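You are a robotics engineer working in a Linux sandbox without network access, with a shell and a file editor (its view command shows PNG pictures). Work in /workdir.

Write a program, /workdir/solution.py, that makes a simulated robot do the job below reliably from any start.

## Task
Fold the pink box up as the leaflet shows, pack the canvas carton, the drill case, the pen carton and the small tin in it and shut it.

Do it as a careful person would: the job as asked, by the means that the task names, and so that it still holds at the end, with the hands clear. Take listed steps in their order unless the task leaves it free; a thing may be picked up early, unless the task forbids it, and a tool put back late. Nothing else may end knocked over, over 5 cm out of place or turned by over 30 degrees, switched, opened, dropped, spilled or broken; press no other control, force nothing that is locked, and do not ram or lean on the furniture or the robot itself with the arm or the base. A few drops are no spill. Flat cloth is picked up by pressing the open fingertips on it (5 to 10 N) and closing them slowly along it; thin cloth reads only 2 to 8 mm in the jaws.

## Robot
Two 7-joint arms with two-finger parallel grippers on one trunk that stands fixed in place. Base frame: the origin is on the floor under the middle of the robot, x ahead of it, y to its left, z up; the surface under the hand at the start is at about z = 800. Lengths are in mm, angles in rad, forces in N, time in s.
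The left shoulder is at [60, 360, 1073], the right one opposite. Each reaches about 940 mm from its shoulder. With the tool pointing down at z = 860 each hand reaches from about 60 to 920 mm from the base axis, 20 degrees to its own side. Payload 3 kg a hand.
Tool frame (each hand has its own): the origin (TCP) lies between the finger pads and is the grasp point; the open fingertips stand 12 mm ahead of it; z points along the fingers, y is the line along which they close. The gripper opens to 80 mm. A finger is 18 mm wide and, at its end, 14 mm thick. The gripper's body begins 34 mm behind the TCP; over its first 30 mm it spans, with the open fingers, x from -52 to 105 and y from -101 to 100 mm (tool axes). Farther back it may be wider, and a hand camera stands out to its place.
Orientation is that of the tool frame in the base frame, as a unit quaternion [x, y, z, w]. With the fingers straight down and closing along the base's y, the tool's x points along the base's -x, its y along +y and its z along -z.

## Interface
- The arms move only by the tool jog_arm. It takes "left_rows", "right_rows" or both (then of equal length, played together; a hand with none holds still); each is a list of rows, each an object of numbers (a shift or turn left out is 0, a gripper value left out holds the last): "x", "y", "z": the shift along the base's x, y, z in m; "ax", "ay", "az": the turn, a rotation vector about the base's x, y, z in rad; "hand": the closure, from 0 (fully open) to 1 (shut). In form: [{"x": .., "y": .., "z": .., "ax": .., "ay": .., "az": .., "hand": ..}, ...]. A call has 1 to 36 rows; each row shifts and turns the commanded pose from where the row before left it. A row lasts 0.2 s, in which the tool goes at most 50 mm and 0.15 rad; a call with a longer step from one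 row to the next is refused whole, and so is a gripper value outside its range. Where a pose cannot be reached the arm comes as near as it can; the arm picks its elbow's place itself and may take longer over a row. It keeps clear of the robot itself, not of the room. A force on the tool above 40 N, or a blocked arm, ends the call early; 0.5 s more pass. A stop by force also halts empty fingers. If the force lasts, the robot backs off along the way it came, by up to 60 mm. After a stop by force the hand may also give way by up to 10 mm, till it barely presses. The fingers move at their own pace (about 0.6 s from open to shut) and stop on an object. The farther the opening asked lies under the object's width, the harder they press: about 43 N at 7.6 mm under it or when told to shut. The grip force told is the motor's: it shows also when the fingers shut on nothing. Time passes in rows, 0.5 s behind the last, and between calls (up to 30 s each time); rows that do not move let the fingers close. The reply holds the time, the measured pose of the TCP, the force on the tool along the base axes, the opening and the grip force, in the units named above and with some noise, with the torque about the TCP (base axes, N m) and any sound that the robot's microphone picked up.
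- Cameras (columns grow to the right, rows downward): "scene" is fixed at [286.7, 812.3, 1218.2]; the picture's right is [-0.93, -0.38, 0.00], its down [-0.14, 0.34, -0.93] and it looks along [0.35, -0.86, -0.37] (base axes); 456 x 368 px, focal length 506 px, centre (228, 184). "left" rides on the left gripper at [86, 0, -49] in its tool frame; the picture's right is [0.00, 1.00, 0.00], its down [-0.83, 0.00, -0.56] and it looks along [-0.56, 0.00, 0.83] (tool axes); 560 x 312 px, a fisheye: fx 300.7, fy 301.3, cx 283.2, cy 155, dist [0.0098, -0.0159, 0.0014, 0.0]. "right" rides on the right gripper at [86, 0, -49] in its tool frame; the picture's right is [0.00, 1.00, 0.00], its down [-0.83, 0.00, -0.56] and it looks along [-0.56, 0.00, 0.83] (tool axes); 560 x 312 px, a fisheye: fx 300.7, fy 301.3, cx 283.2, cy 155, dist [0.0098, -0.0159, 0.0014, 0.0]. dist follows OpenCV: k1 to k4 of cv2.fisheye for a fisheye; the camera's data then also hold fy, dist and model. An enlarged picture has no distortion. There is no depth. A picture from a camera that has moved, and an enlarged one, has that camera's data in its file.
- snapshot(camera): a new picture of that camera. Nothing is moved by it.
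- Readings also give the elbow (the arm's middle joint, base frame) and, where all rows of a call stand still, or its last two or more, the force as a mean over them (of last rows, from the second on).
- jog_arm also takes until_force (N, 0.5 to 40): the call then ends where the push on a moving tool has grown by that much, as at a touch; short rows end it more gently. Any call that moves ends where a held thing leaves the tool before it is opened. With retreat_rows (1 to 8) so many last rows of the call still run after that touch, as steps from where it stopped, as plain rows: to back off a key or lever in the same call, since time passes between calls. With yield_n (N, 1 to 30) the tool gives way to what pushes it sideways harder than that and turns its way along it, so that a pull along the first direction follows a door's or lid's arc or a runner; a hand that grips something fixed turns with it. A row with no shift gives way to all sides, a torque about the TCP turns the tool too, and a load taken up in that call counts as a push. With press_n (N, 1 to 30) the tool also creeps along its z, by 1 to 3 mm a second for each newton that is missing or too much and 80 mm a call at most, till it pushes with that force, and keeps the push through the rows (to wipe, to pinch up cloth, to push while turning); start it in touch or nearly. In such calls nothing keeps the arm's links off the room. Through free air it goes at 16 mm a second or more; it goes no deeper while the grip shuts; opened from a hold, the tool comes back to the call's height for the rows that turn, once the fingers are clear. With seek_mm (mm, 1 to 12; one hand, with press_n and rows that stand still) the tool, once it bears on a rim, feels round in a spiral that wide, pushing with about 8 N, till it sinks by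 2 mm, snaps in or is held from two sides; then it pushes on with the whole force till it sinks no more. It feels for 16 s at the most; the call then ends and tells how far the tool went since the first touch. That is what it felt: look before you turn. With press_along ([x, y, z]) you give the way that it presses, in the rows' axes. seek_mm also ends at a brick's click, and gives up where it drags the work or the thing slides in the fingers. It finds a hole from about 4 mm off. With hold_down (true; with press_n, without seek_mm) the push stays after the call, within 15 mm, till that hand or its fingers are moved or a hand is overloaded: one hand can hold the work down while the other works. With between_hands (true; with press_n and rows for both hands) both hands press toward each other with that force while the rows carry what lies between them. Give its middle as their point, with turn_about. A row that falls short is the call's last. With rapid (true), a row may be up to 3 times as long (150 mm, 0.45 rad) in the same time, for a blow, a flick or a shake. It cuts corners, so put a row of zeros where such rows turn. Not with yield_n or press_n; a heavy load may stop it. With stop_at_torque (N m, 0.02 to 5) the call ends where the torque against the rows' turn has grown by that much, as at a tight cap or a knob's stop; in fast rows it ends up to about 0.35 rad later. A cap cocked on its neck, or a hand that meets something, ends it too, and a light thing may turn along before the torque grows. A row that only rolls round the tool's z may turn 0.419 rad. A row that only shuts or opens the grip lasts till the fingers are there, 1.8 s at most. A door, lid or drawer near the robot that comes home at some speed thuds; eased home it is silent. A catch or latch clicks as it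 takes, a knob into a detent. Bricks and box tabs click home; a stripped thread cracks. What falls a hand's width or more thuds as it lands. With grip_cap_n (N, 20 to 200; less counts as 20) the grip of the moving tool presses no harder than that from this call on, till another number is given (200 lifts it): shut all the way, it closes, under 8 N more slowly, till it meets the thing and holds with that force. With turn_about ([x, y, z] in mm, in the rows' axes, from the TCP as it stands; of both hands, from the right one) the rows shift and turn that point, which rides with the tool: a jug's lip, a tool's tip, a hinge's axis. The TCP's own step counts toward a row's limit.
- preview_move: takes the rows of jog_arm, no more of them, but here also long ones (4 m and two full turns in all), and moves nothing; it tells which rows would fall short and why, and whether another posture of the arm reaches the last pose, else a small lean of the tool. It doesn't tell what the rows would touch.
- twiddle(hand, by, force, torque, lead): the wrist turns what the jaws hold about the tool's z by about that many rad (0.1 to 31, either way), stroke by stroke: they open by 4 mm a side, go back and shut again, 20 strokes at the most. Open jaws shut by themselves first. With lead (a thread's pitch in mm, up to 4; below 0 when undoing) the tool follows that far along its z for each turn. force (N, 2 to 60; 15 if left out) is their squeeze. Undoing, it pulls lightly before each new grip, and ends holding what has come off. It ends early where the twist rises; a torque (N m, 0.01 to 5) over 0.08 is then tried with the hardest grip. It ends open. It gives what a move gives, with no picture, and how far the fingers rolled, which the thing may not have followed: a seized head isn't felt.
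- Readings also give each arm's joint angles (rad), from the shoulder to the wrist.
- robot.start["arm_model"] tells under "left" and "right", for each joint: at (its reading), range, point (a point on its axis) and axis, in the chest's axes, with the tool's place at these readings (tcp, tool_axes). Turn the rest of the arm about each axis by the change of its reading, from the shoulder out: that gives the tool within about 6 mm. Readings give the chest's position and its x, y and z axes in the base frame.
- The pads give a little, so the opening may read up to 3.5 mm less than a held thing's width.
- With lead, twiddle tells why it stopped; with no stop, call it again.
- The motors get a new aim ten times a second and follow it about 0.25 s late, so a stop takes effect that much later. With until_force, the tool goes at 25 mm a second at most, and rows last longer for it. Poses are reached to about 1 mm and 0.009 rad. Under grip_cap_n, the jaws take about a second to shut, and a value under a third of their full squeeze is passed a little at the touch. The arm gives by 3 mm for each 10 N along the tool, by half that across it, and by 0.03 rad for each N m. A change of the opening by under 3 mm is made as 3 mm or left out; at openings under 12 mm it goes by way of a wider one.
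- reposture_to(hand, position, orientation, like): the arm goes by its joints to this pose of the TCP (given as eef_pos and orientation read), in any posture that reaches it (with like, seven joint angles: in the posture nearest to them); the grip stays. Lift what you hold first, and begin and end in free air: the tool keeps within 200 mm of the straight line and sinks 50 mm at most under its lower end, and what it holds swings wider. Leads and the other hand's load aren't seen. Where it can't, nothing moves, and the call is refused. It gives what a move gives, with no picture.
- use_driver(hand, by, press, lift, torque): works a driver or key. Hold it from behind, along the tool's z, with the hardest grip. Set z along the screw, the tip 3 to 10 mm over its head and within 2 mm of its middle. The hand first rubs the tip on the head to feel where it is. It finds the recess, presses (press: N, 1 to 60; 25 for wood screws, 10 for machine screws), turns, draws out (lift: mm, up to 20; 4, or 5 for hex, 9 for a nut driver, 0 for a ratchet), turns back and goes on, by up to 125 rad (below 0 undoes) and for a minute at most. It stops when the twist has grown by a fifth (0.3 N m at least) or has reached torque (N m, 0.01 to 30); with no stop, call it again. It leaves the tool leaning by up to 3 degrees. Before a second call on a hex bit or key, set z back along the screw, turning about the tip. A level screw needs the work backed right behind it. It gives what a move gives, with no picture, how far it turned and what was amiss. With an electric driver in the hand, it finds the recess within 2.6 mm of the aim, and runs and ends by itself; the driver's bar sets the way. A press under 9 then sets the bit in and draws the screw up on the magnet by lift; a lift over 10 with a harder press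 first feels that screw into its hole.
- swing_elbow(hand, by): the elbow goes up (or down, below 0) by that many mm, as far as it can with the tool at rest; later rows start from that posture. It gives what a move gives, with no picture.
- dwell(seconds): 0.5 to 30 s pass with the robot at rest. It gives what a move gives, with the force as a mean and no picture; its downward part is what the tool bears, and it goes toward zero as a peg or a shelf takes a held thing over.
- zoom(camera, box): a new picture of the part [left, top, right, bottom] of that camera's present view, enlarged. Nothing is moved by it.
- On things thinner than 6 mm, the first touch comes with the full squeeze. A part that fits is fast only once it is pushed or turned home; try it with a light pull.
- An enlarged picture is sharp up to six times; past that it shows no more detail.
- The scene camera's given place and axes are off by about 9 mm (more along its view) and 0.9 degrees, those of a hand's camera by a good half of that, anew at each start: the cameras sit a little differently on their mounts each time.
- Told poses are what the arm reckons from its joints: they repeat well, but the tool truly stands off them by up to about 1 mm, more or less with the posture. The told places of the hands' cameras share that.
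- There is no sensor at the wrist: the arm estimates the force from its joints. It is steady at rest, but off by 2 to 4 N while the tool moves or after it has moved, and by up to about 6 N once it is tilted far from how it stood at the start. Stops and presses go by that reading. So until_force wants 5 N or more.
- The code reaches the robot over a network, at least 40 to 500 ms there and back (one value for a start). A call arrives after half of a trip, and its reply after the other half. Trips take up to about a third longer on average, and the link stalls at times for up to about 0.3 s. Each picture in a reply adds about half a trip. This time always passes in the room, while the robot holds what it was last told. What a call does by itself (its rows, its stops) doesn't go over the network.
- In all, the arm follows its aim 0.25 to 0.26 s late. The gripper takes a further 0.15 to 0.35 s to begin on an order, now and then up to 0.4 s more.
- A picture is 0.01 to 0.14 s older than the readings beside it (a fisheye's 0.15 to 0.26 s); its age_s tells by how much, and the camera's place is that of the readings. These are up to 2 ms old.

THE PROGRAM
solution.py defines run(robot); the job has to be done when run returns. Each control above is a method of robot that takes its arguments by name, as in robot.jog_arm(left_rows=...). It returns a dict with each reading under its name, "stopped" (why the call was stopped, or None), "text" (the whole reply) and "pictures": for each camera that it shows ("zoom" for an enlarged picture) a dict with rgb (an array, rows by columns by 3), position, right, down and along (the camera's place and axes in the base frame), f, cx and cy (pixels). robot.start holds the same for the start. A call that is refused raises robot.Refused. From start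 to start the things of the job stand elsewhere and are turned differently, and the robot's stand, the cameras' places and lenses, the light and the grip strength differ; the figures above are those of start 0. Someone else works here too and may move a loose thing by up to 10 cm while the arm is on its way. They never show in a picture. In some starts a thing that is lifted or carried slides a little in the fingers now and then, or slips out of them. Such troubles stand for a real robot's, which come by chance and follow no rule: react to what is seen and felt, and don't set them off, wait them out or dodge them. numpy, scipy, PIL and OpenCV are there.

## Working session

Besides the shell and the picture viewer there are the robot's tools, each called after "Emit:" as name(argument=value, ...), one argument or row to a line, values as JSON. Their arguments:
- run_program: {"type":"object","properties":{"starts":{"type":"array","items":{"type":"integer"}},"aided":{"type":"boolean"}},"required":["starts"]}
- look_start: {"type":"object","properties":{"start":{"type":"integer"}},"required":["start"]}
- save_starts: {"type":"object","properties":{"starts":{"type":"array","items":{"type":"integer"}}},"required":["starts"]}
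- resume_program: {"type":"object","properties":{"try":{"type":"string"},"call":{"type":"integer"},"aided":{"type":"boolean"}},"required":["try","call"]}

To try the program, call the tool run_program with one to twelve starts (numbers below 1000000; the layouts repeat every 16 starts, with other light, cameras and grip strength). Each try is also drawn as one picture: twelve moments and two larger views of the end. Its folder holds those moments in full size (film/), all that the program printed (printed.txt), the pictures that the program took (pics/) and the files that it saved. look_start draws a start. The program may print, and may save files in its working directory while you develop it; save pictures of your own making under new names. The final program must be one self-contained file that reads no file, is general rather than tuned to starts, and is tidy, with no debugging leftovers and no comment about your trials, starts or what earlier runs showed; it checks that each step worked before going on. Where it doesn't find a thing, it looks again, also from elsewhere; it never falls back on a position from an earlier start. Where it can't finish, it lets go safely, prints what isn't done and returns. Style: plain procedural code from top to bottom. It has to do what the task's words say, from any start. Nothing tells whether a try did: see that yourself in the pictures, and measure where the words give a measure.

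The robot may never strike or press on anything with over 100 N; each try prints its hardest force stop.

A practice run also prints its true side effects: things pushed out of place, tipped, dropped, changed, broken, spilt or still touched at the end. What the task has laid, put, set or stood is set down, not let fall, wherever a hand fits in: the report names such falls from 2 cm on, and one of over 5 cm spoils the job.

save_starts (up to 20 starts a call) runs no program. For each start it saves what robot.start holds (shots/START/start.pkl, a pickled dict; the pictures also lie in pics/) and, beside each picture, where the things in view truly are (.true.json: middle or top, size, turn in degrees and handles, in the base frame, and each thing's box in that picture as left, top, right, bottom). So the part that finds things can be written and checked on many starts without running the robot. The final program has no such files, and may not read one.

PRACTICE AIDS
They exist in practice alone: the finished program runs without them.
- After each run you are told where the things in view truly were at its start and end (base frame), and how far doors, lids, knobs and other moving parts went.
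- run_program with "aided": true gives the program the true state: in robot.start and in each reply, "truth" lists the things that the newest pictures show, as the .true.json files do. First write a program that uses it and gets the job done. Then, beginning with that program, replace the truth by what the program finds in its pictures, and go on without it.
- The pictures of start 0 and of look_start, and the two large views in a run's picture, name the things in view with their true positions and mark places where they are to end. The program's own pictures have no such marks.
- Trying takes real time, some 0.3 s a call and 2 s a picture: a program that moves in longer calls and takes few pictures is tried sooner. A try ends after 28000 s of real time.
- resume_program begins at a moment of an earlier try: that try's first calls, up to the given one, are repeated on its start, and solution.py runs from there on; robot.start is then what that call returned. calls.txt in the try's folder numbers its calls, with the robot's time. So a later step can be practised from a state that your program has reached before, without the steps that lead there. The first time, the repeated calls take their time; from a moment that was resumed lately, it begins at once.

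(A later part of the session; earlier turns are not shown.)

View /workdir/v/a.png

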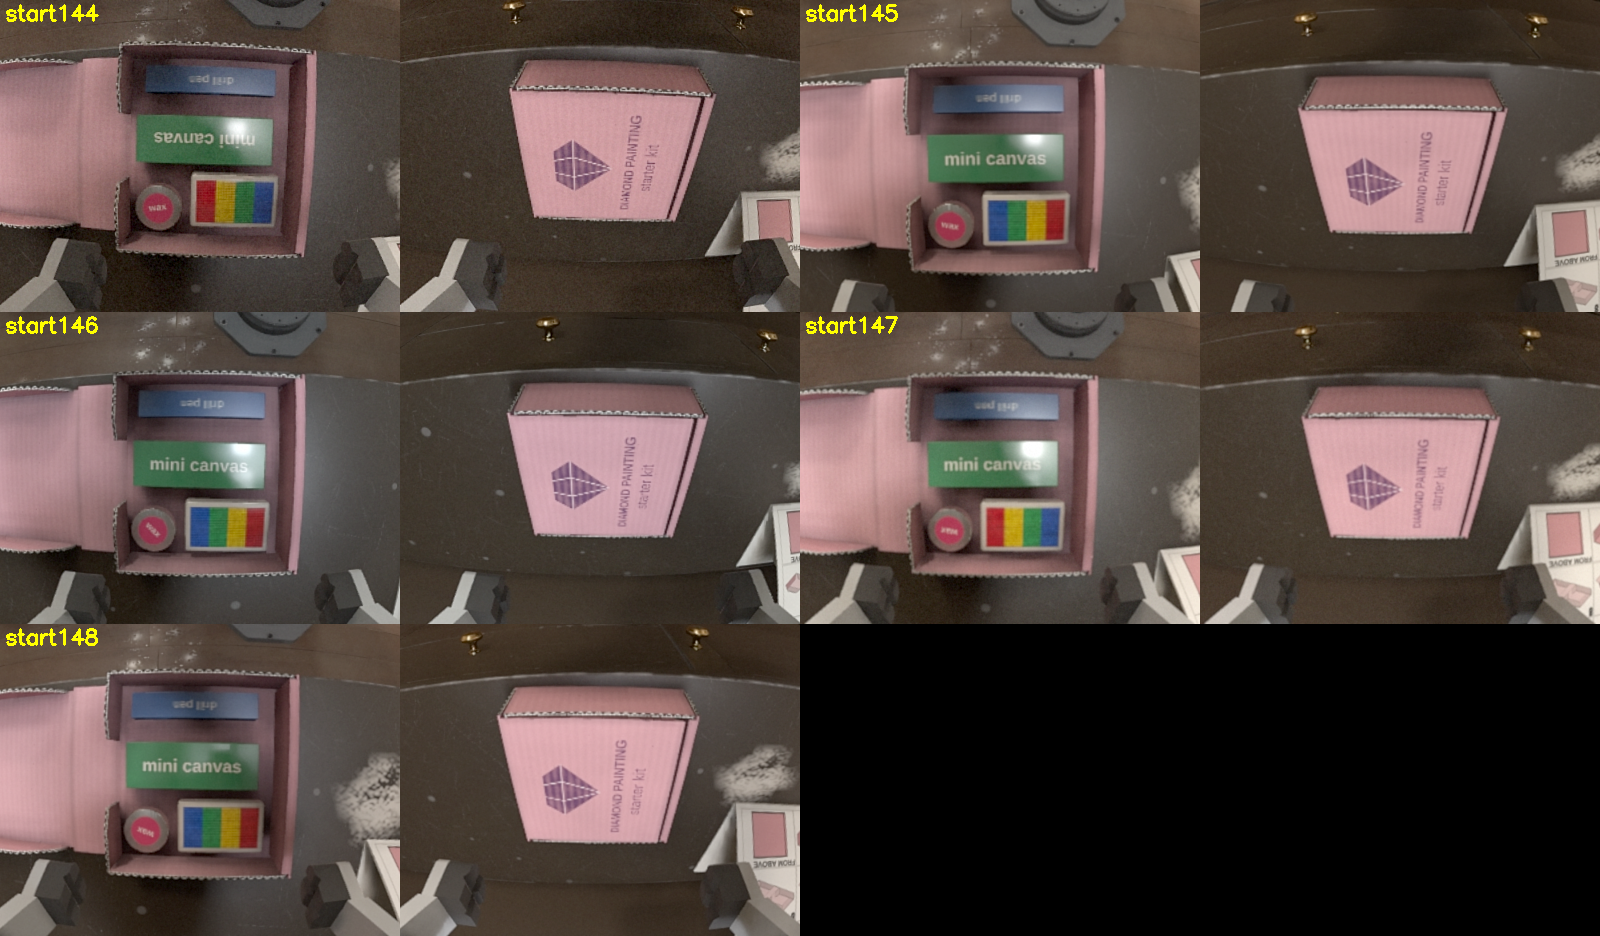

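```bash
cd /workdir && cmp solution.py dev/solution_final6.py && echo "identical to tested build" && python -m py_compile solution.py && echo compiles && wc -l solution.py && grep -nE "^(import|from) " solution.py; echo "--- leftovers check"; grep -nEi "truth|open\(|pickle|imwrite|imread|\.save\(|np\.load|debug|TODO" solution.py || echo none
```

```text
identical to tested build
compiles
1764 solution.py
6:import re
7:from types import SimpleNamespace
9:import cv2
10:import numpy as np
11:from scipy.ndimage import binary_fill_holes
12:from scipy.spatial.transform import Rotation
--- leftovers check
none
```

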